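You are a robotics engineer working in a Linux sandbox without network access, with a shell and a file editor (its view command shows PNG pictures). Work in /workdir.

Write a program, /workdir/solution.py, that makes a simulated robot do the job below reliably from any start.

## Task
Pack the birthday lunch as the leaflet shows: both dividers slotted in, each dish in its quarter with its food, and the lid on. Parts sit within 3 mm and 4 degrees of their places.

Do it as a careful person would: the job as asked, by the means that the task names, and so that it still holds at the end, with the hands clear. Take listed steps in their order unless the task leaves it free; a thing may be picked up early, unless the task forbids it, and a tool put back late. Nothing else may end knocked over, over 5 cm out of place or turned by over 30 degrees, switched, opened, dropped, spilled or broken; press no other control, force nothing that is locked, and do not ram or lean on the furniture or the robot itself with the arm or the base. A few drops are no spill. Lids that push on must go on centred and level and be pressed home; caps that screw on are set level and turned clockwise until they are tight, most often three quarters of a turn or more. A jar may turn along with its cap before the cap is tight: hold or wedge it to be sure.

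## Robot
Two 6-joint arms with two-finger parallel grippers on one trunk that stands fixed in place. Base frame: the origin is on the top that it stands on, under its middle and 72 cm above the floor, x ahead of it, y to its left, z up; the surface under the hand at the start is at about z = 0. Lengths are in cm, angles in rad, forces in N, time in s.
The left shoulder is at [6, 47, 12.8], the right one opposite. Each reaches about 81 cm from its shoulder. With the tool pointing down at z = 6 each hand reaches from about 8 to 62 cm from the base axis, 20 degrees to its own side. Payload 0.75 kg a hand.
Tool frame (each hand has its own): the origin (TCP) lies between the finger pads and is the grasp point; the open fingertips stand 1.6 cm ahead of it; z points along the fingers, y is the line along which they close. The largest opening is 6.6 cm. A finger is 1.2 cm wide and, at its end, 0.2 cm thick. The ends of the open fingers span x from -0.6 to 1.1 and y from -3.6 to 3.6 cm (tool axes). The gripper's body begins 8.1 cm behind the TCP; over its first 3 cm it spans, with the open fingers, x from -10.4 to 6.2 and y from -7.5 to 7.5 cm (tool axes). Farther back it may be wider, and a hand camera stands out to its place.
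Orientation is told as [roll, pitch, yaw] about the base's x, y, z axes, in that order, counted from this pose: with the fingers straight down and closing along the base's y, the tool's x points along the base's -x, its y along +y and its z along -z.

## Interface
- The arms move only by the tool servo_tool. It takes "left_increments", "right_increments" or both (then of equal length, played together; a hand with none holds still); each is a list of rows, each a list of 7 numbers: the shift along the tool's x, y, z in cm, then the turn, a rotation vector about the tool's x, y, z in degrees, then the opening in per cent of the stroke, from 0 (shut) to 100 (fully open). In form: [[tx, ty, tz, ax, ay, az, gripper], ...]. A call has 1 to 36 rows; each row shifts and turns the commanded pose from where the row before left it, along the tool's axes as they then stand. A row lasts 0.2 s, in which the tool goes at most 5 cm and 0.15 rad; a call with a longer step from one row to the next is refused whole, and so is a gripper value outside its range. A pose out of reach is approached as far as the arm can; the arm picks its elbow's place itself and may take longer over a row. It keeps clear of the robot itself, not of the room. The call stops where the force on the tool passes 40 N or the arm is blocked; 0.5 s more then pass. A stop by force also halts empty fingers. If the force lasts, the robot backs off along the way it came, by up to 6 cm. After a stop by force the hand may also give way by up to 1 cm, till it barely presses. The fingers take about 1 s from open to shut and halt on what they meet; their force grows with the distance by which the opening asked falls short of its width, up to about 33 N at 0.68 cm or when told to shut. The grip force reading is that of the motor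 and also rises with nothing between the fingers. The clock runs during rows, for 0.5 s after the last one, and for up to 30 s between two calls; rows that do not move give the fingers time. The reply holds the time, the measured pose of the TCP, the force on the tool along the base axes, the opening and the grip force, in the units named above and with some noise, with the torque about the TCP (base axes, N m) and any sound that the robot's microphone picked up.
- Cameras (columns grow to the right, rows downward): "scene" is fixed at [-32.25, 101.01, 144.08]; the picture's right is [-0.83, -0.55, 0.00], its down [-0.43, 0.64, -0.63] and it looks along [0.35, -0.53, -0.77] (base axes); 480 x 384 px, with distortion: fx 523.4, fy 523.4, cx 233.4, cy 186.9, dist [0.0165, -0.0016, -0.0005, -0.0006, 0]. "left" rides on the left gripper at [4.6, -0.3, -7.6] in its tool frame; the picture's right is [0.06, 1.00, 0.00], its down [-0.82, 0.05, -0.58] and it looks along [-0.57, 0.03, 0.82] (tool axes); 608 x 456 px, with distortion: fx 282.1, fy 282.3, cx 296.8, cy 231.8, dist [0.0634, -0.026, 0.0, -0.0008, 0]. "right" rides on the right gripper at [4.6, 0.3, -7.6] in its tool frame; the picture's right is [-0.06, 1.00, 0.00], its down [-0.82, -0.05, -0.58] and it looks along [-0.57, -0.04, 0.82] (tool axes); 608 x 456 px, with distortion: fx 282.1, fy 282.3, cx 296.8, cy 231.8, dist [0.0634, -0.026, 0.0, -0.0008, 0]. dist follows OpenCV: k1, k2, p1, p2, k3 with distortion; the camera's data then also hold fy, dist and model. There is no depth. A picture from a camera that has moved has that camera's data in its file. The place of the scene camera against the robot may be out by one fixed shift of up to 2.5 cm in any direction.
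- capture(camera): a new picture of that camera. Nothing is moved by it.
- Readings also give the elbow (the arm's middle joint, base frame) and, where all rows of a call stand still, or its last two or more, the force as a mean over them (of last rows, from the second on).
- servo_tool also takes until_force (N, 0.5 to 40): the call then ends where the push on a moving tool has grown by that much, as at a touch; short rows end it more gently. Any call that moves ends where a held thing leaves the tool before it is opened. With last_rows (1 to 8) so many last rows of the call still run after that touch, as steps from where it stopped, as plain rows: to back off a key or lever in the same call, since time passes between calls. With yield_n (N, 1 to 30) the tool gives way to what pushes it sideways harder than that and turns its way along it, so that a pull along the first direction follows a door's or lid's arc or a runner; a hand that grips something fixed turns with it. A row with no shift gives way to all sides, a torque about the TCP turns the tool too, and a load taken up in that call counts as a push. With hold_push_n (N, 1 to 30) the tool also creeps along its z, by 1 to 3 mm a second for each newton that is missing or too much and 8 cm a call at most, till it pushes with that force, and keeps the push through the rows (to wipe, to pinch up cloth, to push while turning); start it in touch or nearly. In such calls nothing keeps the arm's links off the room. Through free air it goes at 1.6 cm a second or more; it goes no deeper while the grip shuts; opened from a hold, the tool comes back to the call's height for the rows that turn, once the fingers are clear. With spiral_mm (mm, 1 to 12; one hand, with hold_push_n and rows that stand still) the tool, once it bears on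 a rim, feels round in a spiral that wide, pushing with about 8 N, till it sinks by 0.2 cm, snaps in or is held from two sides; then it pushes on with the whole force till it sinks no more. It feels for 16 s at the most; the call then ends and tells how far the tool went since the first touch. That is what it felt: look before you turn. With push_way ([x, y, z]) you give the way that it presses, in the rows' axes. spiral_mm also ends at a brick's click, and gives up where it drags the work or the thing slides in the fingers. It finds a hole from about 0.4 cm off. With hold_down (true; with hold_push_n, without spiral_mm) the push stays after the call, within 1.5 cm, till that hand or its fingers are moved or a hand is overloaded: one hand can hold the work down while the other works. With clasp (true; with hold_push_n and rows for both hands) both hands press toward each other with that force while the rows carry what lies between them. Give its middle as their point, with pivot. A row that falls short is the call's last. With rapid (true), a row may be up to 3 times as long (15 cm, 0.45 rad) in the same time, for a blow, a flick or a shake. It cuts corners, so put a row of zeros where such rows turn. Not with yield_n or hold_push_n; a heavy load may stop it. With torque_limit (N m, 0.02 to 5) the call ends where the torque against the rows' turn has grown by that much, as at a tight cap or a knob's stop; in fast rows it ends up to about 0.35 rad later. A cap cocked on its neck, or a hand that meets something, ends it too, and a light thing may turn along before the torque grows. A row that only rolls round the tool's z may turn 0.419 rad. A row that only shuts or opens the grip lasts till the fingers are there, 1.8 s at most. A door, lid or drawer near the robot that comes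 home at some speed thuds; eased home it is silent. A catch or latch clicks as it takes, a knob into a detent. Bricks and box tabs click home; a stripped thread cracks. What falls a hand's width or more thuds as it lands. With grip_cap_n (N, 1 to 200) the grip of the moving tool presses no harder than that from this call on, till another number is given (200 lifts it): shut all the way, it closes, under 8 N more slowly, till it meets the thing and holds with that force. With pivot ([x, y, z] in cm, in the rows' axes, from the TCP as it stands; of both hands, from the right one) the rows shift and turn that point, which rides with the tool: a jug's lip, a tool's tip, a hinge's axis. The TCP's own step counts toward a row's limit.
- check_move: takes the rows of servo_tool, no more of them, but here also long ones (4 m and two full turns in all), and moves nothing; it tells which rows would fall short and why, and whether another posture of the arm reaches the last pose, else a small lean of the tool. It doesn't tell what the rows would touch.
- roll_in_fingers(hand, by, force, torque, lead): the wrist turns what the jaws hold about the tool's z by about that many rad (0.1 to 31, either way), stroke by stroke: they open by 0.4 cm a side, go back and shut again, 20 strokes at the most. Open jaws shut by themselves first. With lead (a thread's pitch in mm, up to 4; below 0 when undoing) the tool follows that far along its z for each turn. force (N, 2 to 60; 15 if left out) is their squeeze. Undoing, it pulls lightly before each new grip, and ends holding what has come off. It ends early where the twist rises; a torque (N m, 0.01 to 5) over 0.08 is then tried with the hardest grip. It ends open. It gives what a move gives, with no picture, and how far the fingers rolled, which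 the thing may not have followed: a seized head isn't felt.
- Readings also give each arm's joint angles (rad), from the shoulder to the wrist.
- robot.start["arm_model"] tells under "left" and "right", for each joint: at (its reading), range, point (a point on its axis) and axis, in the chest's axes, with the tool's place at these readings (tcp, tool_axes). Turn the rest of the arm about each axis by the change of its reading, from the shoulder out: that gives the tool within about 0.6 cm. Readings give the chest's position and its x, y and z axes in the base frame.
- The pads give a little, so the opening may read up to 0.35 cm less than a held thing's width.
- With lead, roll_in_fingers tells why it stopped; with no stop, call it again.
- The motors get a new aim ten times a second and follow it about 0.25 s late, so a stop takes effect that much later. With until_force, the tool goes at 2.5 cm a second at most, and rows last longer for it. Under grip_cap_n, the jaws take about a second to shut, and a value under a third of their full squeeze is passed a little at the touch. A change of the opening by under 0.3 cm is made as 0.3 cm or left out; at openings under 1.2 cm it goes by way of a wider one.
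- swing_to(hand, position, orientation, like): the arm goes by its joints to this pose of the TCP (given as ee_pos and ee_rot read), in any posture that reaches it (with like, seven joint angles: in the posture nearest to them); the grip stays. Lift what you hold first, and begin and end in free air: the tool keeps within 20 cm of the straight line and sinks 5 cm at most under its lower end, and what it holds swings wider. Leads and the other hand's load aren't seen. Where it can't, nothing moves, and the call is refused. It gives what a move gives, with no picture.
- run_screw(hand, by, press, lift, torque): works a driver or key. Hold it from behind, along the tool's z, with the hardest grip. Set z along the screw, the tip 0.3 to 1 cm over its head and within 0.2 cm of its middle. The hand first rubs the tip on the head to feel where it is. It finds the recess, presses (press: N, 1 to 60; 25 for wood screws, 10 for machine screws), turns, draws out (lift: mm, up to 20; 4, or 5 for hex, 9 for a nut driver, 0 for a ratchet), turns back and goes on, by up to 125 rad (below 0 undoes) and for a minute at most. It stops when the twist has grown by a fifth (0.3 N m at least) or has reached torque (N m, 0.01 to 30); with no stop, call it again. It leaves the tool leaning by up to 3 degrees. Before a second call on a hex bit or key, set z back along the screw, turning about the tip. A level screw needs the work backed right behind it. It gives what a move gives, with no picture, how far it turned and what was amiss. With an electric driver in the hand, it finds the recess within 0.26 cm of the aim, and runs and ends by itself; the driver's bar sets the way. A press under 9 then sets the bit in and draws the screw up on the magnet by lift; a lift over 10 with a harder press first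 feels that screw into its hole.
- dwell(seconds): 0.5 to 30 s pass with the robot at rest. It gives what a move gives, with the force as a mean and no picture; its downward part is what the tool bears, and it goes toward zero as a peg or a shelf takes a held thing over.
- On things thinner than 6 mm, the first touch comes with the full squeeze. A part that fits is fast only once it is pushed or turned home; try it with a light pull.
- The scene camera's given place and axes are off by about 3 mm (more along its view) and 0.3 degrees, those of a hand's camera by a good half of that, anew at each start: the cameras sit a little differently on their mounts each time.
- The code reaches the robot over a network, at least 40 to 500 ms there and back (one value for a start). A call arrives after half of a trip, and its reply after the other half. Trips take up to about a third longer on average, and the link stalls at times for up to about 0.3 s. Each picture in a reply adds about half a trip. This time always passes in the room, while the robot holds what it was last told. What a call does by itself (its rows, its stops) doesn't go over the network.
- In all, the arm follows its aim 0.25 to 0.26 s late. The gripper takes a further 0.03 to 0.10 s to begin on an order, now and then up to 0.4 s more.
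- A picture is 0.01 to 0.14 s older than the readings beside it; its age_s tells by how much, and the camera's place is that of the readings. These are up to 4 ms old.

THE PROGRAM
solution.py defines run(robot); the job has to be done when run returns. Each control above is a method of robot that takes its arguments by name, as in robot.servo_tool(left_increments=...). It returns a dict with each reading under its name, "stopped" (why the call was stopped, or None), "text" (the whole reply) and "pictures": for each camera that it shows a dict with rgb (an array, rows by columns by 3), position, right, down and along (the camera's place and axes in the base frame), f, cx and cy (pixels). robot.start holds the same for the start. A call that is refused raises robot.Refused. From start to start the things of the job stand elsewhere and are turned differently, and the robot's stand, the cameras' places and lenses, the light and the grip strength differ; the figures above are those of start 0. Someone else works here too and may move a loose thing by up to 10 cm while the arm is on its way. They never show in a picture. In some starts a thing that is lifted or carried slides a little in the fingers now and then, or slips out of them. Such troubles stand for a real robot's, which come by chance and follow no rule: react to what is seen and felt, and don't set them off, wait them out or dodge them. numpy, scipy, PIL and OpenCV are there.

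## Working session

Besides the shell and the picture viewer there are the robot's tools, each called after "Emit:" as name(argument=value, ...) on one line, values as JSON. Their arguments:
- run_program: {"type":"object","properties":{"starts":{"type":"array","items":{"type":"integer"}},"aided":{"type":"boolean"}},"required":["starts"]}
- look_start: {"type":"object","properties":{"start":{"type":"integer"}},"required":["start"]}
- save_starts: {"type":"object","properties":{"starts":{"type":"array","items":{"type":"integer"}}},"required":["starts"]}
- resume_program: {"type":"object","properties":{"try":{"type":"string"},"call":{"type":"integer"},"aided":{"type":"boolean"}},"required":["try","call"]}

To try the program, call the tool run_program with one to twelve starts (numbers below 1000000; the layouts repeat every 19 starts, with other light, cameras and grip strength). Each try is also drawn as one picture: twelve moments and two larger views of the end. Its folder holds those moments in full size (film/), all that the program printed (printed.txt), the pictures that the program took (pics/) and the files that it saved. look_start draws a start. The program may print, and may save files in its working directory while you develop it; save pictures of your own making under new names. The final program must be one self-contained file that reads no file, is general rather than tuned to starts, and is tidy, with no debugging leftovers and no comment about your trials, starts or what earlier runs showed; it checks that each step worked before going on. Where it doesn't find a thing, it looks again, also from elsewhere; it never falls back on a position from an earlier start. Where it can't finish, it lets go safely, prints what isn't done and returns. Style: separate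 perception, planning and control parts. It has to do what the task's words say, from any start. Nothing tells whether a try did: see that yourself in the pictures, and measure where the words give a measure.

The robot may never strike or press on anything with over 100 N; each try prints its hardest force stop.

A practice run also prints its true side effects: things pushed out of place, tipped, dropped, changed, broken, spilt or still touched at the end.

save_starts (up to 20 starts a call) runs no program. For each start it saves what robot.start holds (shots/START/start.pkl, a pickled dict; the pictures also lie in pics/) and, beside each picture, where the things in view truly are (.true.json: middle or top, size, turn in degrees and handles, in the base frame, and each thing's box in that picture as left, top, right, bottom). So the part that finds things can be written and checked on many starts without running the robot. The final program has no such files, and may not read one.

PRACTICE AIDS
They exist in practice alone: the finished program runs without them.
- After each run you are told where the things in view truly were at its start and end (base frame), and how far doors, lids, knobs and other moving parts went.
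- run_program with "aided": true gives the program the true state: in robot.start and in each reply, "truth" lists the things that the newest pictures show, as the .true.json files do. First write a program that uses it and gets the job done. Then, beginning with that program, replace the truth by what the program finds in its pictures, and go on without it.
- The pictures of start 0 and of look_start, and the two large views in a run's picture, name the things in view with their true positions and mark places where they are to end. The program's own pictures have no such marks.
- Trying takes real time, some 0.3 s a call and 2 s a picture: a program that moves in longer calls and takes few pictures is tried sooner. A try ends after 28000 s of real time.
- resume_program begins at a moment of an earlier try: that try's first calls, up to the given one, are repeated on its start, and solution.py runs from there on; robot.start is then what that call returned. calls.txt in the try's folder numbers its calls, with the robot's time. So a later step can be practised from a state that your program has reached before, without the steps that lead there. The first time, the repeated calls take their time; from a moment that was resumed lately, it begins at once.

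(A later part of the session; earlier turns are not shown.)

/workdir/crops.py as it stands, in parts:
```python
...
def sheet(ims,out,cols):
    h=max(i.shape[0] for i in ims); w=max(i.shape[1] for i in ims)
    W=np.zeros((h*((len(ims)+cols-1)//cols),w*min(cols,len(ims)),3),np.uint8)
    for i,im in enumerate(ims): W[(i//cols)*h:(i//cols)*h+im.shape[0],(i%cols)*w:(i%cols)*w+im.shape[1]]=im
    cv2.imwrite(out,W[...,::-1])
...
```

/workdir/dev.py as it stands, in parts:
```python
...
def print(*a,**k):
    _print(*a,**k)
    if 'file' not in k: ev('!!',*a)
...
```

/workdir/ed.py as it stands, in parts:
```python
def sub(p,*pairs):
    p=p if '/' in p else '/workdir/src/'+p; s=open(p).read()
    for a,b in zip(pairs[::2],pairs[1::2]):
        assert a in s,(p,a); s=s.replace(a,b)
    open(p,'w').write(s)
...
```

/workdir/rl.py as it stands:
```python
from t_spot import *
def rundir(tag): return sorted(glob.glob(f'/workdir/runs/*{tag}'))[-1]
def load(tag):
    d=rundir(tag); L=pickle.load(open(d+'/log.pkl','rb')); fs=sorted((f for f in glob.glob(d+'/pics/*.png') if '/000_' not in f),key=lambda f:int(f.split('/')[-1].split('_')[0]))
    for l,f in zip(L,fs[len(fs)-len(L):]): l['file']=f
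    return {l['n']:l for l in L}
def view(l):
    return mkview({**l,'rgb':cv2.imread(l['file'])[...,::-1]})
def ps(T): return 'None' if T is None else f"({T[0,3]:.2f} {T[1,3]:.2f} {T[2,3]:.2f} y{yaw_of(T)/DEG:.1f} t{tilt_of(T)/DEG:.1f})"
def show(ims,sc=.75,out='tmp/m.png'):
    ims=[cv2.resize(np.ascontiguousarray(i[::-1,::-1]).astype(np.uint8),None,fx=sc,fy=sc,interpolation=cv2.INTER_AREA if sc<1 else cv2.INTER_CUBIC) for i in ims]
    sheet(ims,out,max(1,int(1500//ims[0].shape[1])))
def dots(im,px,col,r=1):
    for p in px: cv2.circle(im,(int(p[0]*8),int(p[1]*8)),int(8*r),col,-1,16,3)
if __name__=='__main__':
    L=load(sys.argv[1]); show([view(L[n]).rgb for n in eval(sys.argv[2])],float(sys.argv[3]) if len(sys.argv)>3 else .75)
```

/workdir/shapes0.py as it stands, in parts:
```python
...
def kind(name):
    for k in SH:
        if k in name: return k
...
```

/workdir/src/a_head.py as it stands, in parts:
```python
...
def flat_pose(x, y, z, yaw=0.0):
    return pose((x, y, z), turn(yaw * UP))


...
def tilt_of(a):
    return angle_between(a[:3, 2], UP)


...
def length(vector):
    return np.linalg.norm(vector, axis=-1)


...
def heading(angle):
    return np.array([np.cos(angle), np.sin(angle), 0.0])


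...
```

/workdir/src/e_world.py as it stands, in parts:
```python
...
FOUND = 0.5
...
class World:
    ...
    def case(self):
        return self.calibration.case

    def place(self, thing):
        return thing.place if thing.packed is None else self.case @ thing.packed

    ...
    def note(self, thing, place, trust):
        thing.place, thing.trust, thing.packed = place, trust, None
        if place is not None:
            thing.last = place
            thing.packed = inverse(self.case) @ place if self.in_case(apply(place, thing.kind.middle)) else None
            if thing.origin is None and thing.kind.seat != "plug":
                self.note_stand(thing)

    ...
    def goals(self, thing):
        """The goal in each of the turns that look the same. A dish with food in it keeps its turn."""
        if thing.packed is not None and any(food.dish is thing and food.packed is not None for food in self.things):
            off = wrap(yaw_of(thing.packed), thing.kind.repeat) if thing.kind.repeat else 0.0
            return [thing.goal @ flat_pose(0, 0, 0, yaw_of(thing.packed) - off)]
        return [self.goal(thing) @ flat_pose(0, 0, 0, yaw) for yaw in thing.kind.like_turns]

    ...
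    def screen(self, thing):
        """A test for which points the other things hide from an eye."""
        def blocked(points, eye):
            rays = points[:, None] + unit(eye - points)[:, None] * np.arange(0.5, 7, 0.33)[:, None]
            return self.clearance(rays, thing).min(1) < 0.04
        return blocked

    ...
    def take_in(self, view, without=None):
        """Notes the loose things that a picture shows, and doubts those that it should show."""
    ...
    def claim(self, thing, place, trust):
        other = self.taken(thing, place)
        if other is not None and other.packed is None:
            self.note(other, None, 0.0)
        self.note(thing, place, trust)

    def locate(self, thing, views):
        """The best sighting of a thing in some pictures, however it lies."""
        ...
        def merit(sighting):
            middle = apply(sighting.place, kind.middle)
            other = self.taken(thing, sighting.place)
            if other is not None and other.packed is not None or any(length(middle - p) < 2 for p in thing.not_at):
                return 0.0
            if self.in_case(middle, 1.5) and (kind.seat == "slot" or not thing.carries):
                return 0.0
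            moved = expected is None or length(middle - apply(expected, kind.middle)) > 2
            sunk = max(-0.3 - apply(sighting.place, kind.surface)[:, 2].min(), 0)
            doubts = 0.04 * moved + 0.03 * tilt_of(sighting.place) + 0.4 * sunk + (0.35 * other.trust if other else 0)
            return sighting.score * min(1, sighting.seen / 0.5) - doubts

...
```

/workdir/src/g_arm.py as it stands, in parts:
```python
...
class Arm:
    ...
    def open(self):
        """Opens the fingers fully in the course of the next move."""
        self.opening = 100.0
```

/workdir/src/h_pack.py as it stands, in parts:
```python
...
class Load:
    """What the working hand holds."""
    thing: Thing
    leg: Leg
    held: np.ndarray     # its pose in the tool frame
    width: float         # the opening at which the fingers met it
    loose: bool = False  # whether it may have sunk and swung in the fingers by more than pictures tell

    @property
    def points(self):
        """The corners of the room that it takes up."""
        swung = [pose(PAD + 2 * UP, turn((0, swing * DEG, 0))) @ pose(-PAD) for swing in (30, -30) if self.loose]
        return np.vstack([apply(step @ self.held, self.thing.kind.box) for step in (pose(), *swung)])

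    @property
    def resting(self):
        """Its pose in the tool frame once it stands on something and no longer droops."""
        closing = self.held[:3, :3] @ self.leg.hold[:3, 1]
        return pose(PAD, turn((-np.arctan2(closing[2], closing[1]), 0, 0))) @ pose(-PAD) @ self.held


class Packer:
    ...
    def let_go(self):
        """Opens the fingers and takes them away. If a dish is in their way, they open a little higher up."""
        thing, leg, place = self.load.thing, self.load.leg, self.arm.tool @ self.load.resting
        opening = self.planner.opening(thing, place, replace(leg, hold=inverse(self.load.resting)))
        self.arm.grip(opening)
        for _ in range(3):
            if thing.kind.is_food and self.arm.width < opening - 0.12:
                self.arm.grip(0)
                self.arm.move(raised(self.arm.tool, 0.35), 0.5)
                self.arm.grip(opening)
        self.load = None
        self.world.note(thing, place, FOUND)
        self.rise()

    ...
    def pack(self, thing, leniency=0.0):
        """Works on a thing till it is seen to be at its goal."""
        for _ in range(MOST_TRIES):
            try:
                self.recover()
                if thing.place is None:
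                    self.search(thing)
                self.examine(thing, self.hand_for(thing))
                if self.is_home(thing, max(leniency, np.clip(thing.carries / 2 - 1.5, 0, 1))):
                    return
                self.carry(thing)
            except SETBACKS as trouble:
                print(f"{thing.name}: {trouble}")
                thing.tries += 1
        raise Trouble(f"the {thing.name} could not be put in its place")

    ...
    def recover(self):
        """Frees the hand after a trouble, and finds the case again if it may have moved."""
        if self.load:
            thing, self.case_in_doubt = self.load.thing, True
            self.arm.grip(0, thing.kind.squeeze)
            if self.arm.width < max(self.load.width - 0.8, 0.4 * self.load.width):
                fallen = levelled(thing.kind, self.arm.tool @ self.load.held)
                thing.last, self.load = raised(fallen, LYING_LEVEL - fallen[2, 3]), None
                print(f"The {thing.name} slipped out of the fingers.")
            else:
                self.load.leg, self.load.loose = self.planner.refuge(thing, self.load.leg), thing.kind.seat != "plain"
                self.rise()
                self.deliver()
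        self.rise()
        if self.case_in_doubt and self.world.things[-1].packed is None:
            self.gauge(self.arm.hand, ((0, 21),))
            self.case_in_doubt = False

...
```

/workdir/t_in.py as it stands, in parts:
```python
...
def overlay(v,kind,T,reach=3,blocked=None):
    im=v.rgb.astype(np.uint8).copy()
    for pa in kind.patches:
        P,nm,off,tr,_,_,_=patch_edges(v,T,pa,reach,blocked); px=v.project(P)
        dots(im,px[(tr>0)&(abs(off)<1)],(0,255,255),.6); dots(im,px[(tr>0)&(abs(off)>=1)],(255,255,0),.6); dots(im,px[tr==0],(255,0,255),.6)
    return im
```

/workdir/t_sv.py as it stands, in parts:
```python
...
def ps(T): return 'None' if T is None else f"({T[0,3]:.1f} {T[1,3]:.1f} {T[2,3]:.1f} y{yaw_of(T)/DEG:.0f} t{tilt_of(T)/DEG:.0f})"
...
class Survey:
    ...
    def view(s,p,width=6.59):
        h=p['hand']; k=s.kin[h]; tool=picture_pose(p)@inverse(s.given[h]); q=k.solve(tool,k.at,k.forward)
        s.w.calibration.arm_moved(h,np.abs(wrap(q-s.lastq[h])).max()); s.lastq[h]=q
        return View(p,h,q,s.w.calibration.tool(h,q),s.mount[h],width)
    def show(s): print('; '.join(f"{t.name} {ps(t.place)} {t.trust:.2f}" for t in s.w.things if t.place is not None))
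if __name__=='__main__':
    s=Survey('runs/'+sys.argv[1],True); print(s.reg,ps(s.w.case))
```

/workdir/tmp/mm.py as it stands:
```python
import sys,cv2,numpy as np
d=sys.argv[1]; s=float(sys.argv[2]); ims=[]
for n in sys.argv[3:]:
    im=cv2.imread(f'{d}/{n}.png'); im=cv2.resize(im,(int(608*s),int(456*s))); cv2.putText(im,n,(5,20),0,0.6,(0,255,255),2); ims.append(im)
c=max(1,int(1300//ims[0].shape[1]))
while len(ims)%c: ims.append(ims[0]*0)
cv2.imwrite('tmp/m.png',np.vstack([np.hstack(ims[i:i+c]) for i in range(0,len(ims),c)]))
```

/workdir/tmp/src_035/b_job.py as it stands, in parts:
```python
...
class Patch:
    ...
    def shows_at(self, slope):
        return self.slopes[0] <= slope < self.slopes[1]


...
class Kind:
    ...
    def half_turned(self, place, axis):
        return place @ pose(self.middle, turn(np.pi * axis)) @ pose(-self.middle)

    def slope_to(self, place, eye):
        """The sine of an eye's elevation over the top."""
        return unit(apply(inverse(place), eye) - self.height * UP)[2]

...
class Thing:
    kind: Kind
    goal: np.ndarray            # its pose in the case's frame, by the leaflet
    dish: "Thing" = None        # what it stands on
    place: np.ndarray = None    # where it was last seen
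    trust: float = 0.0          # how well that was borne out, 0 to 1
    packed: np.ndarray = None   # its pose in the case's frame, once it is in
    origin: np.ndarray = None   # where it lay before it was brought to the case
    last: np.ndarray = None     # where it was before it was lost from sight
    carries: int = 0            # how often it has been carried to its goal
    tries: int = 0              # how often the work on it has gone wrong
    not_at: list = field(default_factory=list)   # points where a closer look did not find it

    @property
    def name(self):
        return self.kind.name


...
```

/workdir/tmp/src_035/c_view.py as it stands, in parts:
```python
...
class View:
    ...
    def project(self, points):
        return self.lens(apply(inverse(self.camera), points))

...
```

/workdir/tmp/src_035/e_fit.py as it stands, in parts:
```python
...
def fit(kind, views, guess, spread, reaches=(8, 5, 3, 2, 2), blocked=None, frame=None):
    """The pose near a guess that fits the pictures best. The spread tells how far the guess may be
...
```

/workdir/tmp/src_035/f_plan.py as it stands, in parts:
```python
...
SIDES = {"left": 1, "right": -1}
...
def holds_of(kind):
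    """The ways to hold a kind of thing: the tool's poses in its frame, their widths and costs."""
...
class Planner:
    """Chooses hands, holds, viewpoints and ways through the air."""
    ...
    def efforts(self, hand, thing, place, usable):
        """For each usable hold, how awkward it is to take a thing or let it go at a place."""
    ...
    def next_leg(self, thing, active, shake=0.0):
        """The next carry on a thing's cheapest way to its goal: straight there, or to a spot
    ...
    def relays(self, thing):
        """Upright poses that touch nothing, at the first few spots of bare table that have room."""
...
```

```bash
cd /workdir && cat > tmp/p169b.py <<'E'
from t_sv import *
s=Survey('runs/045_start169'); w=s.w
P={p['n']:p for p in s.P}
def st(): return {id(t):(t.name,t.place,t.trust) for t in w.things}
print([n for n in P if n<235])
for n,packed in [(48,0),(53,0),(56,0),(92,1),(95,1),(97,1),(131,2),(138,2),(140,2),(166,3),(171,3),(173,3),(196,3),(198,3),(222,4),(228,4)]:
    for th in w.things[:packed]:
        if th.packed is None: w.note(th,w.case@th.goal,.9)
    v=s.view(P[n]); a=st(); w.take_in(v); b=st()
    print(n,[f"{b[k][0]} {ps(b[k][1])} {b[k][2]:.2f}" for k in a if (a[k][1] is None)!=(b[k][1] is None) or a[k][1] is not None and (length((a[k][1]-b[k][1])[:3,3])>2 or abs(a[k][2]-b[k][2])>.2)])
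s.show()
E
./py tmp/p169b.py; ./py tmp/mm.py runs/045_start169 0.5 pics/048_right pics/051_right pics/053_right pics/056_right pics/058_right pics/061_right pics/065_right pics/070_right pics/090_right pics/092_right pics/095_right pics/097_right pics/131_right pics/133_right pics/166_left pics/168_left
```

```text
[6, 8, 10, 15, 17, 20, 23, 25, 28, 33, 38, 43, 48, 51, 53, 56, 58, 61, 65, 70, 73, 77, 90, 92, 95, 97, 99, 102, 108, 113, 115, 119, 131, 133, 138, 140, 142, 146, 151, 153, 159, 166, 168, 171, 173, 175, 181, 185, 196, 198, 202, 206, 211, 213, 217, 222, 224, 228, 231, 233]
48 ['short divider (29.6 -34.3 0.8 y1 t0) 0.83', 'green dish (41.1 14.1 -0.1 y77 t2) 0.52']
53 []
56 []
92 []
95 []
97 []
131 []
138 ['green dish (41.5 13.5 0.1 y77 t1) 0.83']
140 []
166 []
171 ['white dish (35.2 23.5 0.9 y1 t1) 0.93']
173 []
196 []
198 []
222 []
228 []
long divider (27.1 -10.2 0.6 y-90 t0) 0.90; short divider (27.1 -10.2 0.6 y0 t0) 0.90; pink dish (22.4 -4.4 0.6 y-90 t0) 0.90; white dish (31.9 -16.0 0.6 y-90 t0) 0.90; green dish (41.4 13.7 0.4 y78 t2) 0.88; blue dish (44.0 25.6 0.8 y77 t1) 0.94; omelette (13.0 11.9 0.1 y5 t0) 0.87; omelette (22.1 33.1 0.6 y23 t1) 0.87; salmon (25.3 30.4 0.7 y76 t1) 0.91; rice (26.1 23.7 1.0 y43 t0) 0.78; pumpkin (31.9 32.3 0.5 y-13 t0) 0.75; lid (30.8 -48.4 0.1 y0 t1) 0.81
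```

View /workdir/tmp/m.png

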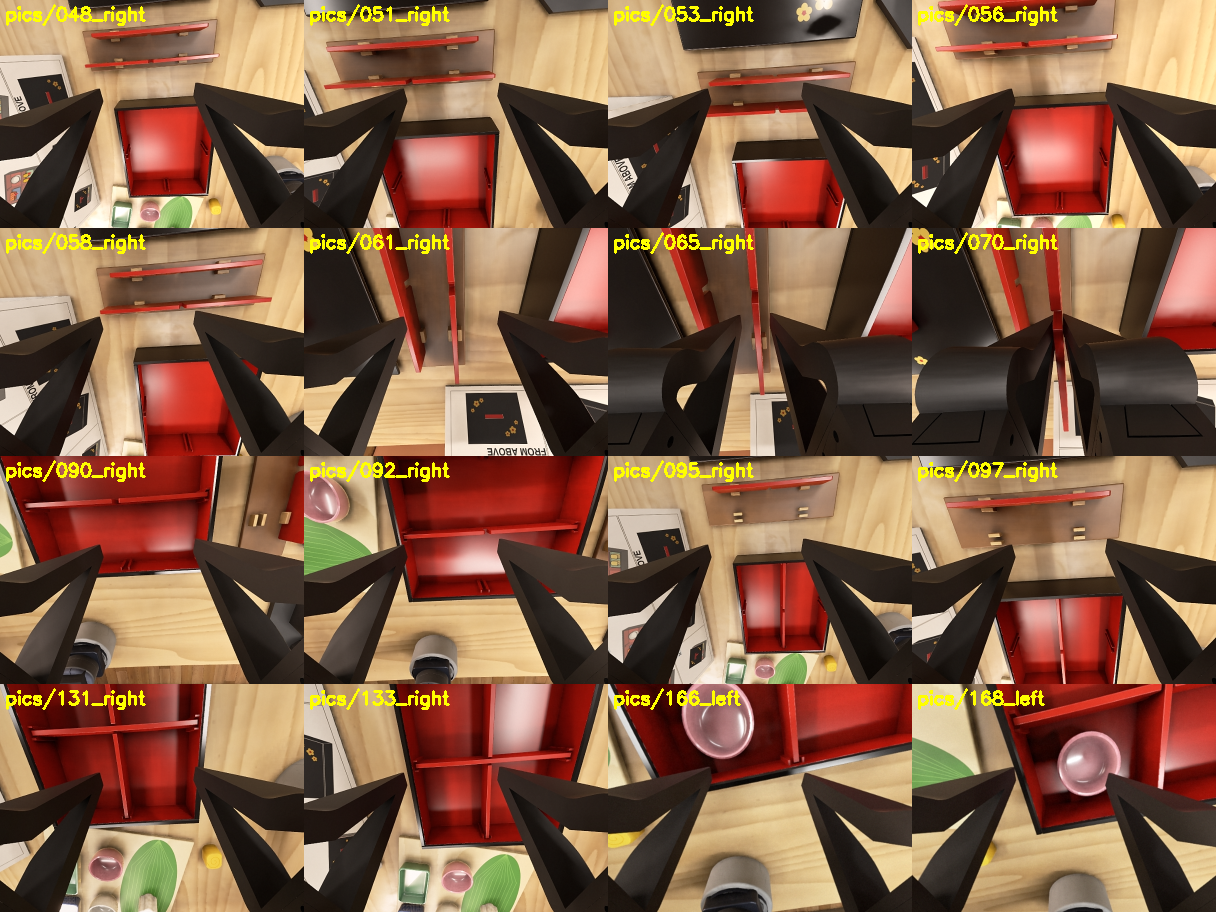

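```bash
cd /workdir && cat >> tmp/p169b.py <<'E'
g=w.things[4]; pl=Planner(w)
vs=[s.view(P[228]),s.view(P[231])]
r=w.locate(g,vs); print(r.score,r.seen,ps(r.place)); w.claim(g,r.place,r.score); w.take_in(vs[0],g); s.show()
every=np.ones(len(holds_of(g.kind)[0]),bool)
leg=pl.next_leg(g,'left'); print(leg.hand,leg.to_goal,leg.cost,leg.then is not None,ps(leg.end))
print('  takes',{h:pl.efforts(h,g,w.place(g),every).min().round(1) for h in SIDES},'puts',{h:min(pl.efforts(h,g,w.case@G,every).min() for G in w.goals(g)).round(1) for h in SIDES})
print([ps(r) for r in pl.relays(g)])
E
./py tmp/p169b.py | tail -6; sed -n 135,160p src/h_pack.py; sed -n 195,222p runs/045_start169/calls.txt | tr '\n' ';'
```

```text
long divider (27.1 -10.2 0.6 y-90 t0) 0.90; short divider (27.1 -10.2 0.6 y0 t0) 0.90; pink dish (22.4 -4.4 0.6 y-90 t0) 0.90; white dish (31.9 -16.0 0.6 y-90 t0) 0.90; green dish (41.4 13.7 0.4 y78 t2) 0.88; blue dish (44.0 25.6 0.8 y77 t1) 0.94; omelette (13.0 11.9 0.1 y5 t0) 0.87; omelette (22.1 33.1 0.6 y23 t1) 0.87; salmon (25.3 30.4 0.7 y76 t1) 0.91; rice (26.1 23.7 1.0 y43 t0) 0.78; pumpkin (31.9 32.3 0.5 y-13 t0) 0.75; lid (30.8 -48.4 0.1 y0 t1) 0.81
0.7616149683500542 0.7750611246943765 (41.2 13.3 0.8 y77 t0)
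long divider (27.1 -10.2 0.6 y-90 t0) 0.90; short divider (27.1 -10.2 0.6 y0 t0) 0.90; pink dish (22.4 -4.4 0.6 y-90 t0) 0.90; white dish (31.9 -16.0 0.6 y-90 t0) 0.90; green dish (41.2 13.3 0.8 y77 t0) 0.76; blue dish (43.9 25.6 0.8 y77 t1) 0.95; omelette (13.0 11.9 0.1 y5 t0) 0.87; omelette (22.1 33.1 0.6 y23 t1) 0.87; salmon (25.3 30.4 0.7 y76 t1) 0.91; rice (26.1 23.7 1.0 y43 t0) 0.78; pumpkin (31.9 32.3 0.5 y-13 t0) 0.75; lid (30.8 -48.4 0.1 y0 t1) 0.81
left False 6.310733800038361 False (11.5 0.0 0.0 y90 t0)
  takes {'left': np.float64(0.0), 'right': np.float64(3.9)} puts {'left': np.float64(8.3), 'right': np.float64(1.0)}
['(11.5 0.0 0.0 y90 t0)', '(11.5 -5.0 0.0 y90 t0)', '(11.5 -10.0 0.0 y90 t0)', '(11.5 -18.0 0.0 y0 t0)', '(11.5 -18.0 0.0 y90 t0)', '(9.0 -9.0 0.0 y0 t0)', '(9.0 -9.0 0.0 y30 t0)', '(9.0 -9.0 0.0 y60 t0)', '(9.0 -9.0 0.0 y90 t0)', '(9.0 -9.0 0.0 y120 t0)', '(9.0 -9.0 0.0 y150 t0)', '(9.0 -13.0 0.0 y0 t0)', '(9.0 -13.0 0.0 y30 t0)', '(9.0 -13.0 0.0 y60 t0)', '(9.0 -13.0 0.0 y90 t0)', '(9.0 -13.0 0.0 y120 t0)', '(9.0 -13.0 0.0 y150 t0)']
    def examine(self, thing, hand):
        """Finds out just how a thing lies."""
        kind, place = thing.kind, self.world.place(thing)
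        middle = apply(place, kind.middle)
        views = self.pictures(hand, middle, max(15, 11 + kind.radius), STEREO_SIGHTS,
                              2.4 * thing.tries if thing.tries else None, kind.heading_at(place))
        seated = thing.packed is not None and kind.seat != "plain"
        rim_in_sight = thing.packed is not None and kind.seat != "plug"
        if rim_in_sight and not any([self.world.register(view) for view in views]):
            self.gauge(self.arm.hand, ((0, 21),))
            raise Trouble("the case's rim did not show")
        sighting = seated and self.world.locate_seated(thing, views) or self.world.locate(thing, views)
        if sighting is None:
            thing.not_at += [middle] * (thing.tries > 2)
            if thing.packed is None or thing.tries > 1:
                self.world.note(thing, None, 0.0)
            raise Trouble(f"the {thing.name} is not where it was seen")
        self.world.claim(thing, sighting.place, sighting.score)
        self.world.take_in(views[0], thing)
        if thing.place is None or length(apply(sighting.place, kind.middle) - middle) > 3:
            raise Trouble(f"the {thing.name} lies elsewhere than it was seen")

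    def look_at_load(self):
        """Measures how the load sits in the hand. Returns the picture, with the load left out."""
        view, load = self.arm.look(), self.load
        load.held, slid = seen_in_hand(load.thing.kind, view, load.held)
195 291.6 s capture;196 292.8 s servo_tool;197 292.9 s capture;198 297.2 s servo_tool;199 297.3 s capture;200 299.2 s servo_tool;201 300.0 s servo_tool;202 301.0 s servo_tool;203 301.0 s capture;204 302.3 s servo_tool;205 303.3 s servo_tool;206 304.3 s servo_tool;207 305.7 s servo_tool;208 307.2 s servo_tool;209 307.3 s capture;210 308.4 s servo_tool;211 311.4 s servo_tool;212 312.8 s servo_tool;213 314.8 s servo_tool;214 316.2 s servo_tool;215 317.4 s servo_tool;216 320.5 s servo_tool;217 321.3 s swing_to;218 324.7 s servo_tool;219 324.8 s capture;220 326.0 s servo_tool;221 326.1 s capture;222 335.8 s servo_tool;
```

```bash
cd /workdir && cat >> tmp/p169b.py <<'E'
print('---')
w.note(g,leg.end,.5)
vs=[s.view(P[255]),s.view(P[257])]
r=w.locate(g,vs); print(r.score,r.seen,ps(r.place)); w.claim(g,r.place,r.score); w.take_in(vs[0],g); s.show()
leg=pl.next_leg(g,'right'); print(leg.hand,leg.to_goal,leg.cost,leg.then is not None,ps(leg.end))
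print('  takes',{h:pl.efforts(h,g,w.place(g),every).min().round(1) for h in SIDES},'puts',{h:min(pl.efforts(h,g,w.case@G,every).min() for G in w.goals(g)).round(1) for h in SIDES})
E
./py tmp/p169b.py | tail -5; ./py tmp/mm.py runs/045_start169 0.7 pics/255_right pics/257_right pics/259_right pics/263_right pics/268_right pics/286_right pics/296_right pics/298_right pics/300_right
```

```text
---
0.8215564077011817 0.9022988505747126 (11.4 -5.1 2.9 y0 t178)
long divider (27.1 -10.2 0.6 y-90 t0) 0.90; short divider (27.1 -10.2 0.6 y0 t0) 0.90; pink dish (22.4 -4.4 0.6 y-90 t0) 0.90; white dish (31.9 -16.0 0.6 y-90 t0) 0.90; green dish (11.4 -5.1 2.9 y0 t178) 0.82; blue dish (43.9 25.6 0.8 y77 t1) 0.95; omelette (13.0 11.9 0.1 y5 t0) 0.87; omelette (22.1 33.1 0.6 y23 t1) 0.87; salmon (25.3 30.4 0.7 y76 t1) 0.91; rice (26.1 23.7 1.0 y43 t0) 0.78; pumpkin (31.9 32.3 0.5 y-13 t0) 0.75; lid (30.8 -48.4 0.1 y0 t1) 0.81
right False 3.1419990282991437 True (23.9 -1.0 20.2 y12 t99)
  takes {'left': np.float64(0.0), 'right': np.float64(0.0)} puts {'left': np.float64(8.3), 'right': np.float64(1.0)}
```

View /workdir/tmp/m.png

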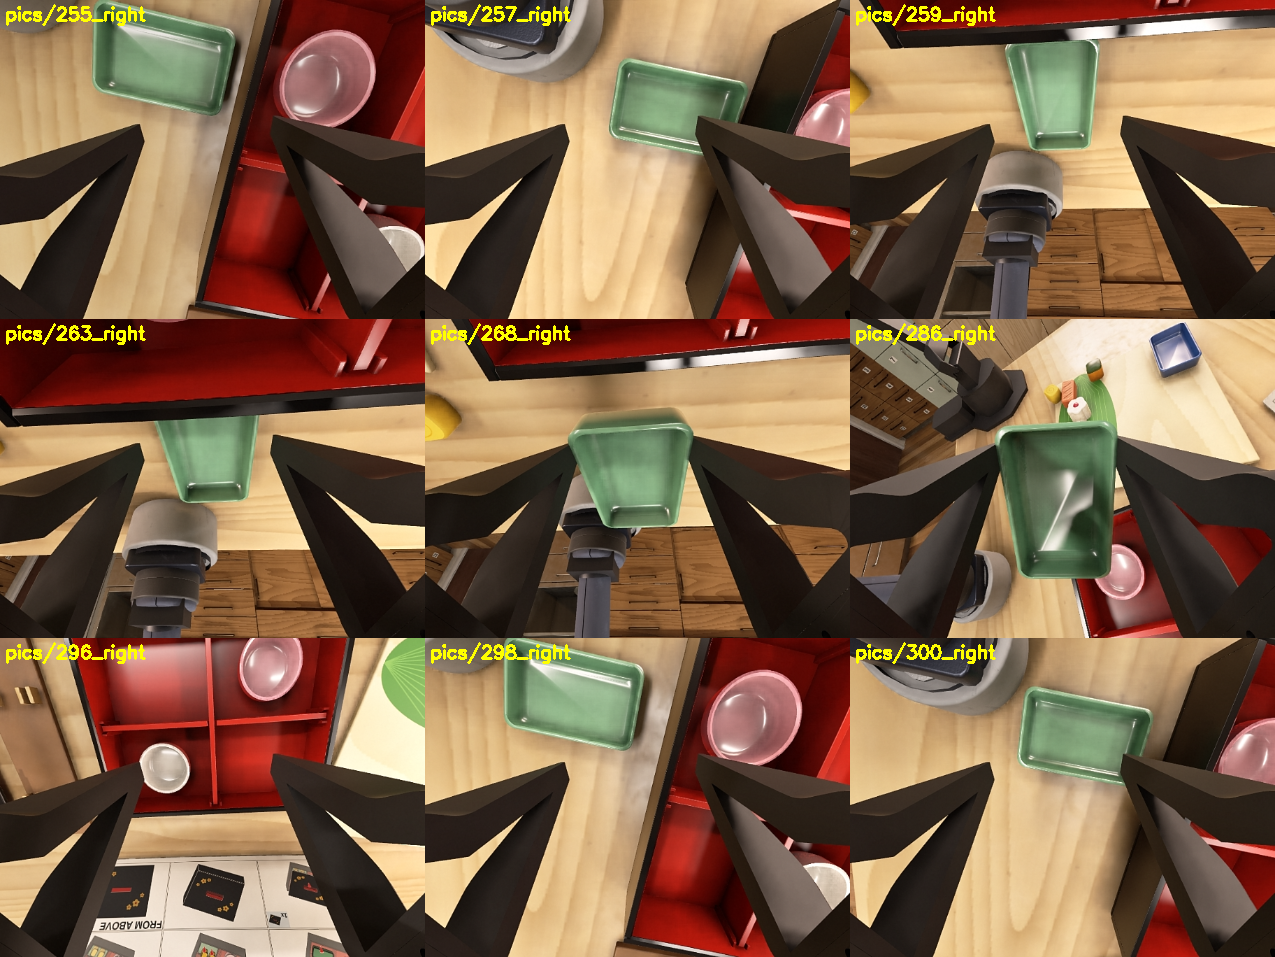

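```bash
cd /workdir && cat > tmp/tilts.py <<'E'
import glob,re,collections
n=collections.Counter(); 
for f in sorted(glob.glob('runs/0[234]*/events.txt')):
    for line in open(f):
        m=re.match(r'(\d+) locate (.*) [lr] ([\d.]+)/([\d.]+) \((\S+) (\S+) (\S+) y(\S+) t(\S+)\) true\((\S+) (\S+) (\S+) y(\S+) t(\S+)\)',line)
        if not m: continue
        n[m[2]]+=1
        t,T=float(m[9]),float(m[14])
        if (abs(t-T)>20 or ('dish' in m[2] and max(t,T)>20)) and f>'runs/027' and 'dish' in m[2]: print(f.split('/')[1],line.strip())
print(n)
E
./py tmp/tilts.py
cat > tmp/p169c.py <<'E'
from t_sv import *
from rl import overlay
s=Survey('runs/045_start169'); w=s.w
P={p['n']:p for p in s.P}
for th in w.things[:4]: w.note(th,w.case@th.goal,.9)
g=w.things[4]
w.note(g,flat_pose(11.5,-5,0,0),.5)
for a,b in ((255,257),(298,300)):
  vs=[s.view(P[a]),s.view(P[b])]
  spread=(1,1,.5,.15,.15,.3)
  for seed in (g.place,g.kind.half_turned(g.place,heading(0))):
    r=fit(g.kind,vs,seed,spread,(14,9,6,4,3,2,2),w.screen(g)); print(a,r.score,r.seen,ps(r.place))
  r=w.locate(g,vs); print('  locate',r.score,r.seen,ps(r.place))
E
./py tmp/p169c.py
```

```text
030_start59 202 locate white dish l 0.87/0.55 (26.02 30.75 0.85 y3.7 t26.6) true(27.6 30.5 0.8 y-103.0 t0)
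033_start1 188 locate pink dish r 0.85/1.00 (17.72 0.01 3.93 y-127.5 t178.4) true(18.0 -0.1 0.0 y-74.0 t180)
033_start1 194 locate pink dish r 0.85/1.00 (17.77 -0.02 3.87 y-152.6 t179.3) true(18.0 -0.1 0.0 y-74.0 t180)
033_start1 198 locate pink dish r 0.55/0.94 (17.95 -0.19 -1.14 y0.1 t7.7) true(18.0 -0.1 0.0 y-74.0 t180)
033_start1 228 locate pink dish r 0.69/0.90 (22.68 -12.28 -0.62 y-5.2 t7.2) true(22.7 -12.3 0.6 y-86.0 t180)
033_start1 239 locate pink dish r 0.70/0.94 (22.48 -12.27 -0.67 y-2.3 t0.0) true(22.7 -12.3 0.6 y-86.0 t180)
033_start1 268 locate pink dish r 0.70/0.94 (22.37 -12.19 -0.58 y-5.3 t6.0) true(22.6 -11.9 0.6 y-87.0 t180)
033_start1 279 locate pink dish r 0.71/0.94 (22.46 -11.95 -0.65 y-4.0 t0.0) true(22.6 -11.9 0.6 y-87.0 t180)
033_start1 291 locate pink dish r 0.69/0.92 (22.44 -11.92 -0.64 y-3.6 t0.0) true(22.6 -11.9 0.6 y-87.0 t180)
033_start1 348 locate blue dish r 0.79/1.00 (11.51 -5.02 -0.82 y150.1 t6.4) true(11.7 -4.8 0.0 y-30.0 t180)
033_start1 352 locate blue dish r 0.69/0.92 (11.43 -5.01 -0.83 y150.2 t7.6) true(11.7 -4.8 0.0 y-30.0 t180)
033_start1 369 locate blue dish r 0.71/0.92 (11.42 -4.93 -0.85 y149.8 t7.4) true(11.7 -4.8 0.0 y-30.0 t180)
033_start1 387 locate blue dish r 0.70/0.92 (11.42 -4.81 -0.81 y149.8 t7.5) true(11.7 -4.6 0.0 y-30.0 t180)
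033_start1 403 locate blue dish r 0.73/0.92 (11.44 -4.76 -0.86 y149.8 t7.6) true(11.8 -4.6 0.0 y-30.0 t180)
033_start1 426 locate blue dish r 0.72/0.92 (11.46 -4.72 -0.82 y149.7 t7.1) true(11.8 -4.6 0.0 y-30.0 t180)
033_start1 442 locate blue dish r 0.60/0.85 (11.68 -4.22 -0.52 y150.0 t0.0) true(11.8 -4.4 0.0 y-30.0 t180)
033_start1 459 locate blue dish r 0.72/0.89 (11.72 -3.73 -0.77 y150.1 t6.0) true(12.0 -3.6 0.0 y-30.0 t180)
033_start6 68 locate white dish r 0.76/1.00 (11.88 -0.27 3.85 y-90.9 t169.1) true(11.6 -0.2 0.0 y-70.0 t180)
033_start6 72 locate white dish r 0.51/0.93 (11.32 0.16 -1.19 y0.1 t0.0) true(11.6 -0.2 0.0 y-70.0 t180)
033_start6 108 locate white dish r 0.65/0.46 (56.47 -37.20 3.45 y-21.0 t79.4) true(30.9 -22.7 0.6 y-164.0 t180)
033_start6 122 locate white dish r 0.52/1.00 (31.04 -22.95 -0.47 y-3.3 t18.3) true(30.9 -22.7 0.6 y-164.0 t180)
033_start6 130 locate white dish r 0.60/0.58 (29.03 -20.89 4.11 y23.3 t114.9) true(30.9 -22.7 0.6 y-164.0 t180)
033_start6 175 locate green dish r 0.79/1.00 (11.39 -0.42 2.33 y179.4 t175.1) true(11.4 -0.4 0.0 y0.0 t180)
033_start6 179 locate green dish r 0.46/0.91 (11.09 -0.45 -0.18 y-0.5 t10.0) true(11.4 -0.4 0.0 y0.0 t180)
033_start6 191 locate green dish r 0.56/0.83 (11.16 -0.12 -0.54 y-0.5 t10.0) true(11.4 -0.4 0.0 y0.0 t180)
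033_start6 210 locate green dish r 0.50/0.86 (11.15 0.25 -0.39 y-1.6 t8.5) true(11.4 -0.4 0.0 y0.0 t180)
033_start6 232 locate green dish r 0.51/0.83 (11.26 0.58 -0.53 y-0.6 t6.8) true(11.4 -0.4 0.0 y0.0 t180)
033_start6 252 locate green dish r 0.52/0.82 (11.26 0.78 -0.50 y-0.7 t7.0) true(11.4 -0.4 0.0 y0.0 t180)
033_start6 273 locate green dish r 0.53/0.82 (11.52 0.98 -0.22 y-0.0 t12.7) true(11.4 -0.4 0.0 y0.0 t180)
033_start6 290 locate green dish r 0.53/0.84 (11.25 1.10 -0.51 y0.1 t7.5) true(11.4 -0.4 0.0 y0.0 t180)
034_start116 213 locate white dish r 0.87/1.00 (20.34 -6.85 3.17 y-85.0 t75.2) true(20.7 -8.0 -0.3 y-179.0 t77)
034_start116 217 locate white dish r 0.74/0.90 (20.30 -6.86 3.38 y-3.3 t75.8) true(20.7 -8.0 -0.3 y-179.0 t77)
034_start116 236 locate white dish r 0.72/0.91 (20.35 -6.90 3.40 y-3.3 t75.7) true(20.6 -8.0 -0.3 y-179.0 t76)
034_start116 249 locate white dish r 0.72/0.93 (20.30 -6.60 3.30 y-4.6 t76.5) true(20.7 -7.6 -0.3 y-179.0 t76)
034_start116 263 locate white dish r 0.66/0.90 (20.33 -5.88 3.39 y-5.2 t77.1) true(20.7 -7.1 -0.3 y-179.0 t76)
034_start116 281 locate white dish r 0.67/0.92 (20.35 -5.87 3.43 y-5.2 t76.7) true(20.7 -7.0 -0.3 y-179.0 t76)
034_start116 295 locate white dish r 0.76/0.91 (20.40 -5.12 3.26 y-7.5 t75.0) true(20.8 -6.3 -0.3 y-179.0 t76)
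034_start116 312 locate white dish r 0.55/0.99 (20.23 -5.23 2.71 y-0.5 t70.9) true(20.6 -6.2 -0.9 y-169.0 t71)
034_start116 328 locate white dish r 0.60/0.99 (20.40 -4.82 2.90 y-3.2 t69.6) true(20.8 -5.9 -0.9 y-169.0 t71)
034_start116 347 locate white dish r 0.63/0.92 (20.36 -4.80 3.09 y0.4 t70.8) true(20.8 -5.9 -0.9 y-169.0 t71)
035_start139 306 locate blue dish l 0.67/1.00 (30.33 11.22 1.16 y40.1 t29.0) true(31.1 10.7 0.7 y-139.0 t48)
035_start139 312 locate blue dish r 0.54/0.82 (30.50 11.55 1.36 y41.0 t28.8) true(31.1 10.7 0.7 y-139.0 t48)
035_start139 340 locate blue dish l 0.70/1.00 (29.73 12.20 1.58 y38.7 t43.9) true(30.8 11.4 0.6 y-141.0 t63)
035_start139 347 locate blue dish r 0.51/0.84 (29.67 12.42 2.32 y38.3 t46.6) true(30.8 11.4 0.6 y-141.0 t63)
035_start148 312 locate blue dish l 0.56/0.93 (35.41 4.20 5.73 y-135.4 t105.5) true(35.3 6.4 -0.1 y79.0 t59)
035_start148 318 locate blue dish l 0.87/1.00 (35.35 5.12 4.34 y78.9 t58.6) true(35.3 6.4 -0.1 y79.0 t59)
035_start148 322 locate blue dish l 0.70/0.81 (35.41 5.22 4.01 y79.3 t58.7) true(35.3 6.4 -0.1 y79.0 t59)
Counter({'omelette': 602, 'pumpkin': 366, 'green dish': 355, 'white dish': 337, 'blue dish': 285, 'salmon': 278, 'pink dish': 263, 'rice': 259, 'long divider': 144, 'short divider': 113, 'lid': 99})Traceback (most recent call last):
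  File "/workdir/tmp/p169c.py", line 2, in <module>
    from rl import overlay
ImportError: cannot import name 'overlay' from 'rl' (/workdir/rl.py)
```

```bash
cd /workdir && sed -i '/from rl import overlay/d' tmp/p169c.py && ./py tmp/p169c.py; grep -n "def overlay" -A14 *.py | head -40
```

```text
255 0.7104361223264316 0.8920454545454546 (11.4 -5.1 -0.0 y0 t2)
255 0.808686327859213 0.899135446685879 (11.3 -5.1 2.8 y-0 t178)
  locate 0.8107119029024774 0.9022988505747126 (11.3 -5.1 2.8 y-180 t178)
298 0.4474925548554764 0.9188405797101449 (10.6 -5.4 0.2 y0 t10)
298 0.370577337715097 0.9221556886227545 (11.3 -4.8 2.4 y1 t167)
  locate 0.7234147390617596 0.9075144508670521 (10.1 -5.1 0.0 y1 t0)
t_in.py:53:def overlay(v,kind,T,reach=3,blocked=None):
t_in.py-54-    im=v.rgb.astype(np.uint8).copy()
t_in.py-55-    for pa in kind.patches:
t_in.py-56-        P,nm,off,tr,_,_,_=patch_edges(v,T,pa,reach,blocked); px=v.project(P)
t_in.py-57-        dots(im,px[(tr>0)&(abs(off)<1)],(0,255,255),.6); dots(im,px[(tr>0)&(abs(off)>=1)],(255,255,0),.6); dots(im,px[tr==0],(255,0,255),.6)
t_in.py-58-    return im
```

```bash
cd /workdir && cat >> tmp/p169c.py <<'E'
exec(open('t_in.py').read().split('def overlay')[1].join(['def overlay','']).split('\nif __name__')[0])
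def dots(im,px,c,r):
    for p in px: cv2.circle(im,(int(p[0]*16),int(p[1]*16)),int(r*16),c,-1,cv2.LINE_AA,4)
vs=[s.view(P[255]),s.view(P[257])]; ims=[]
for seed in (g.place,g.kind.half_turned(g.place,heading(0))):
    r=fit(g.kind,vs,seed,spread,(14,9,6,4,3,2,2),w.screen(g))
    for v in vs:
        k=replace(g.kind,patches=[p for p in g.kind.patches if p.shows_at(g.kind.slope_to(r.place,v.eye))])
        im=overlay(v,k,r.place,2,w.screen(g)); c=v.project(r.place[:3,3]+0).astype(int)
        ims.append(cv2.resize(cv2.getRectSubPix(im,(260,200),(float(c[0]),float(c[1]))),None,fx=2.4,fy=2.4,interpolation=cv2.INTER_CUBIC))
sheet(ims,'tmp/m.png',2)
E
./py tmp/p169c.py | tail -1
```

```text
  locate 0.7234147390617596 0.9075144508670521 (10.1 -5.1 0.0 y1 t0)
```

View /workdir/tmp/m.png

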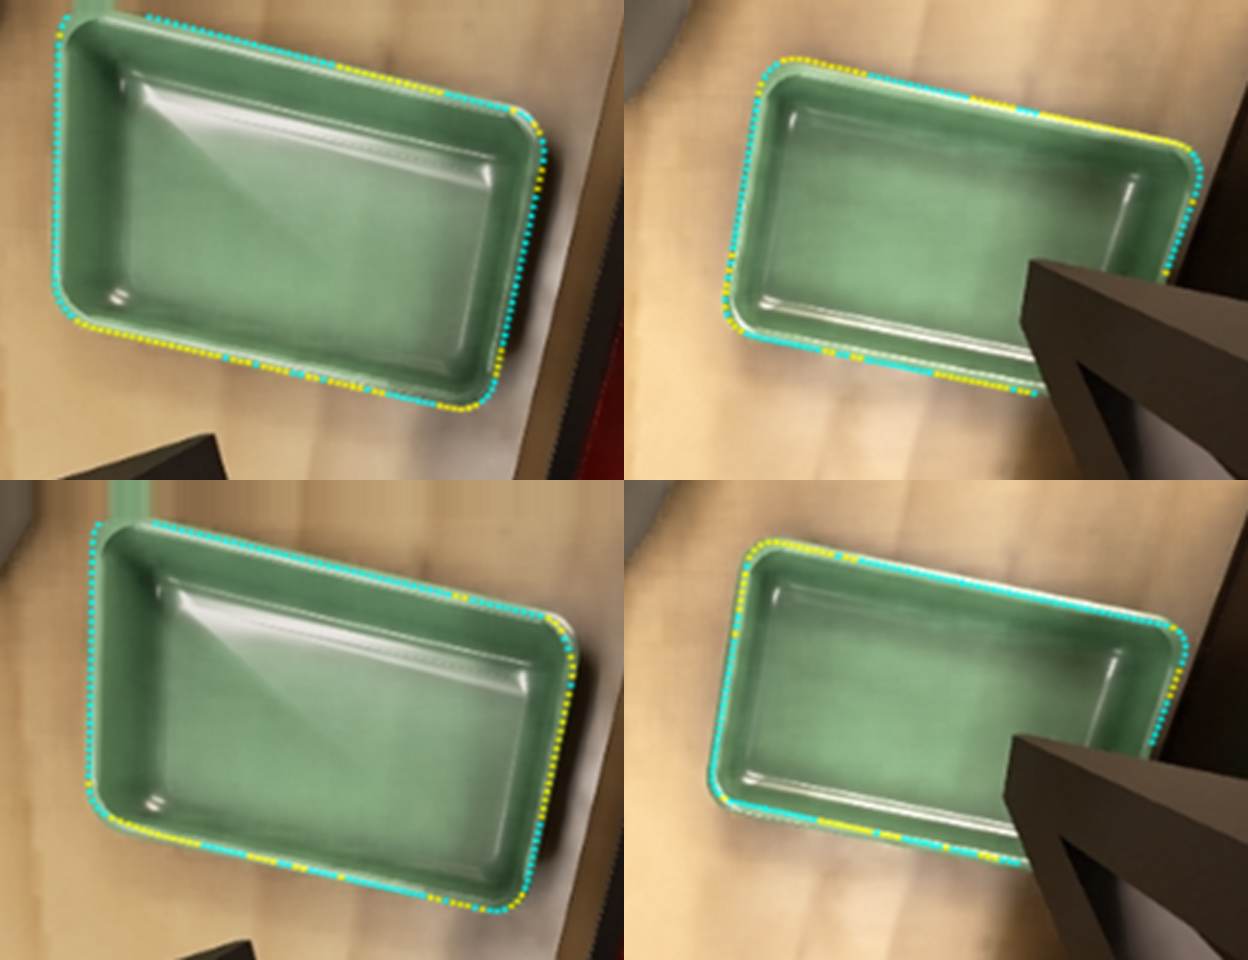

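```bash
cd /workdir && for f in runs/0{2[5-9],3[0-9],4[0-9]}_*/printed.txt; do grep -H "slipped out\|has slid" $f; done | sed 's/runs\///; s/\/printed.txt//' | awk -F: '{r=$1; $1=""; a[r]=a[r] ";" $0} END{for(k in a) print k, a[k]}' | sed 's/ out of the fingers.//g; s/ in the fingers//g; s/The //g' | sort | cut -c1-200; ls -d runs/0{2[5-9],3[0-9],4[0-9]}_* | cut -c6-8 | uniq -c | tr '\n' ' '
```

```text
027_start65 ; lid  the lid has slid
027_start68 ; pumpkin slipped; pumpkin slipped
027_start69 ; pumpkin slipped; pumpkin slipped
027_start72 ; salmon slipped; pumpkin slipped
030_start59 ; long divider  the long divider has slid; white dish slipped; lid  the lid has slid
030_start72 ; pumpkin slipped
031_start102 ; omelette slipped
031_start91 ; long divider  the long divider has slid
034_start116 ; white dish slipped
034_start117 ; pumpkin slipped; lid slipped
035_start134 ; short divider slipped; green dish slipped
035_start139 ; blue dish slipped
035_start144 ; pumpkin slipped
035_start146 ; white dish slipped; pumpkin slipped
035_start148 ; blue dish slipped
035_start149 ; green dish slipped; blue dish slipped; blue dish slipped; pumpkin slipped
036_start153 ; short divider  the short divider has slid
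036_start157 ; lid  the lid has slid
036_start158 ; pink dish slipped
036_start161 ; blue dish slipped; pumpkin slipped
036_start163 ; pumpkin slipped
044_start1 ; short divider  the short divider has slid
044_start8 ; long divider  the long divider has slid
045_start164 ; pink dish slipped; omelette slipped
045_start166 ; salmon slipped
045_start172 ; lid  the lid has slid
      3 025       1 026      12 027       1 028       1 029       6 030       4 031       2 032       2 033      12 034      12 035      12 036       1 037       1 038       1 039       1 040       1 041       1 042       1 043      12 044      12 045       1 046 
```

```bash
cd /workdir && cat > tmp/e.py <<'E'
from ed import *
sub('src/b_job.py','''    tries: int = 0              # how often the work on it has gone wrong
''','''    tries: int = 0              # how often the work on it has gone wrong
    upset: bool = False         # whether that has happened since it was last set down
''')
sub('src/e_world.py','''            doubts = 0.04 * moved + 0.03 * tilt_of(sighting.place) + 0.4 * sunk + (0.35 * other.trust if other else 0)
''','''            toppled = tilt_of(sighting.place) * (0.03 if thing.upset or kind.is_food else 0.15)
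            doubts = 0.04 * moved + toppled + 0.4 * sunk + (0.35 * other.trust if other else 0)
''')
sub('src/h_pack.py','''                thing.tries += 1
''','''                thing.tries, thing.upset = thing.tries + 1, True
''','''        self.load = None
        self.world.note(thing, place, FOUND)
''','''        self.load, thing.upset = None, False
        self.world.note(thing, place, FOUND)
''')
E
./py tmp/e.py && ./py tmp/p169c.py | head -3; grep -n "locate\|!!\|took" runs/035_start139/events.txt | sed -n '/blue/,$p' | head -30 | cut -c1-170; cat runs/035_start139/printed.txt runs/035_start148/printed.txt runs/034_start116/printed.txt runs/035_start134/printed.txt | cut -c1-150
```

```text
255 0.7104361223264316 0.8920454545454546 (11.4 -5.1 -0.0 y0 t2)
255 0.808686327859213 0.899135446685879 (11.3 -5.1 2.8 y-0 t178)
  locate 0.6768516013744158 0.8895184135977338 (11.5 -5.1 0.0 y0 t0)
72:286 locate blue dish l 0.81/0.82 (43.89 20.17 0.79 y77.7 t0.0) true(44.2 20.3 0.8 y-102.0 t0)
75:299   took l relay cost 5.8 pitch 4 w 0.21
77:302 !! blue dish: the left arm stopped: stopped in row 8 (left hand): the held thing left the tool; the commanded pose is now the measured one
78:303 !! The blue dish slipped out of the fingers.
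79:306 locate blue dish l 0.67/1.00 (30.33 11.22 1.16 y40.1 t29.0) true(31.1 10.7 0.7 y-139.0 t48)
80:312 locate blue dish r 0.54/0.82 (30.50 11.55 1.36 y41.0 t28.8) true(31.1 10.7 0.7 y-139.0 t48)
83:329 !! blue dish: the fingers closed on 0.0 cm instead of the blue dish
84:336 locate blue dish r None
85:336 !! blue dish: the blue dish is not where it was seen
86:340 locate blue dish l 0.70/1.00 (29.73 12.20 1.58 y38.7 t43.9) true(30.8 11.4 0.6 y-141.0 t63)
87:347 locate blue dish r 0.51/0.84 (29.67 12.42 2.32 y38.3 t46.6) true(30.8 11.4 0.6 y-141.0 t63)
90:364   took r goal cost 6.9 pitch 4 w 0.21
97:386 locate blue dish r 0.76/0.82 (39.99 -9.93 0.60 y86.6 t0.0) true(40.3 -9.8 0.6 y-93.0 t0)
99:393 locate omelette l 0.92/1.00 (13.01 31.84 -0.00 y-142.0 t0.0) true(13.2 31.8 0.0 y-141.0 t0)
102:407   took l relay cost 6.1 pitch 6 w 2.64
105:423 locate omelette r 0.93/1.00 (11.52 0.25 0.01 y-89.6 t0.0) true(11.8 0.2 0.0 y-90.0 t0)
108:432   took r goal cost 0.5 pitch 0 w 2.64
114:449 locate omelette r 0.86/0.94 (29.44 -22.76 1.00 y-95.5 t0.0) true(29.8 -22.6 1.0 y-95.0 t0)
116:455 locate omelette l 0.92/1.00 (17.02 17.20 -0.00 y21.5 t0.0) true(17.3 17.3 0.0 y22.0 t0)
119:467   took l relay cost 6.6 pitch 0 w 2.69
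122:481 locate omelette r 0.93/0.95 (11.72 0.16 0.01 y90.9 t0.0) true(12.0 0.1 0.0 y91.0 t0)
125:492   took r goal cost 1.3 pitch 0 w 2.64
131:505 locate omelette r 0.80/0.96 (29.91 -18.89 1.00 y-95.4 t0.0) true(30.2 -18.8 1.0 y-95.0 t0)
133:511 locate salmon l 0.94/0.95 (25.21 24.78 0.80 y-102.8 t0.0) true(25.5 24.8 0.8 y-102.0 t0)
136:520   took l relay cost 6.2 pitch 0 w 2.69
139:535 locate salmon r 0.80/0.94 (11.71 0.30 0.02 y-178.8 t0.0) true(12.0 0.2 0.0 y-178.0 t0)
142:552   took r goal cost 0.6 pitch 0 w 2.69
148:570 locate salmon r 0.84/0.94 (39.97 -10.12 1.00 y-94.3 t0.0) true(40.2 -10.0 1.0 y-94.0 t0)
150:576 locate rice l 0.83/0.97 (27.04 13.72 0.80 y39.2 t0.2) true(27.4 13.8 0.8 y-104.0 t0)
153:587   took l goal cost 4.2 pitch 18 w 3.57
blue dish: the left arm stopped: stopped in row 8 (left hand): the held thing left the tool; the commanded pose is now the measured one
The blue dish slipped out of the fingers.
blue dish: the fingers closed on 0.0 cm instead of the blue dish
blue dish: the blue dish is not where it was seen
packed
calls 792 t 1341.5
blue dish: the left arm stopped: stopped in row 24 (left hand): the held thing left the tool; the commanded pose is now the measured one
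The blue dish slipped out of the fingers.
blue dish: the blue dish is not where it was seen
packed
calls 713 t 1216.1
white dish: the right arm stopped: stopped in row 11 (right hand): the held thing left the tool; the commanded pose is now the measured one
The white dish slipped out of the fingers.
white dish: the right arm stopped: stopped in row 8 (right hand): the force on the tool passed its limit at 43 N (the readings are from after the stop
white dish: the right arm stopped: stopped in row 9 (right hand): the force on the tool passed its limit at 41 N (the readings are from after the stop
white dish: the right arm stopped: stopped in row 9 (right hand): the force on the tool passed its limit at 46 N (the readings are from after the stop
white dish: the right arm stopped: stopped in row 2 (right hand): the force on the tool passed its limit at 45 N (the readings are from after the stop
white dish: the right arm stopped: stopped in row 9 (right hand): the force on the tool passed its limit at 45 N (the readings are from after the stop
white dish: the right arm stopped: stopped in row 2 (right hand): the force on the tool passed its limit at 42 N (the readings are from after the stop
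white dish: the right arm stopped: stopped in row 2 (right hand): the force on the tool passed its limit at 43 N (the readings are from after the stop
white dish: the right arm stopped: stopped in row 4 (right hand): the force on the tool passed its limit at 44 N (the readings are from after the stop
packed
calls 931 t 1390.7
short divider: the right arm stopped: stopped in row 5 (right hand): the held thing left the tool; the commanded pose is now the measured one
The short divider slipped out of the fingers.
green dish: the left arm stopped: stopped in row 1 (left hand): the held thing left the tool; the commanded pose is now the measured one
The green dish slipped out of the fingers.
packed
calls 635 t 921.2
```

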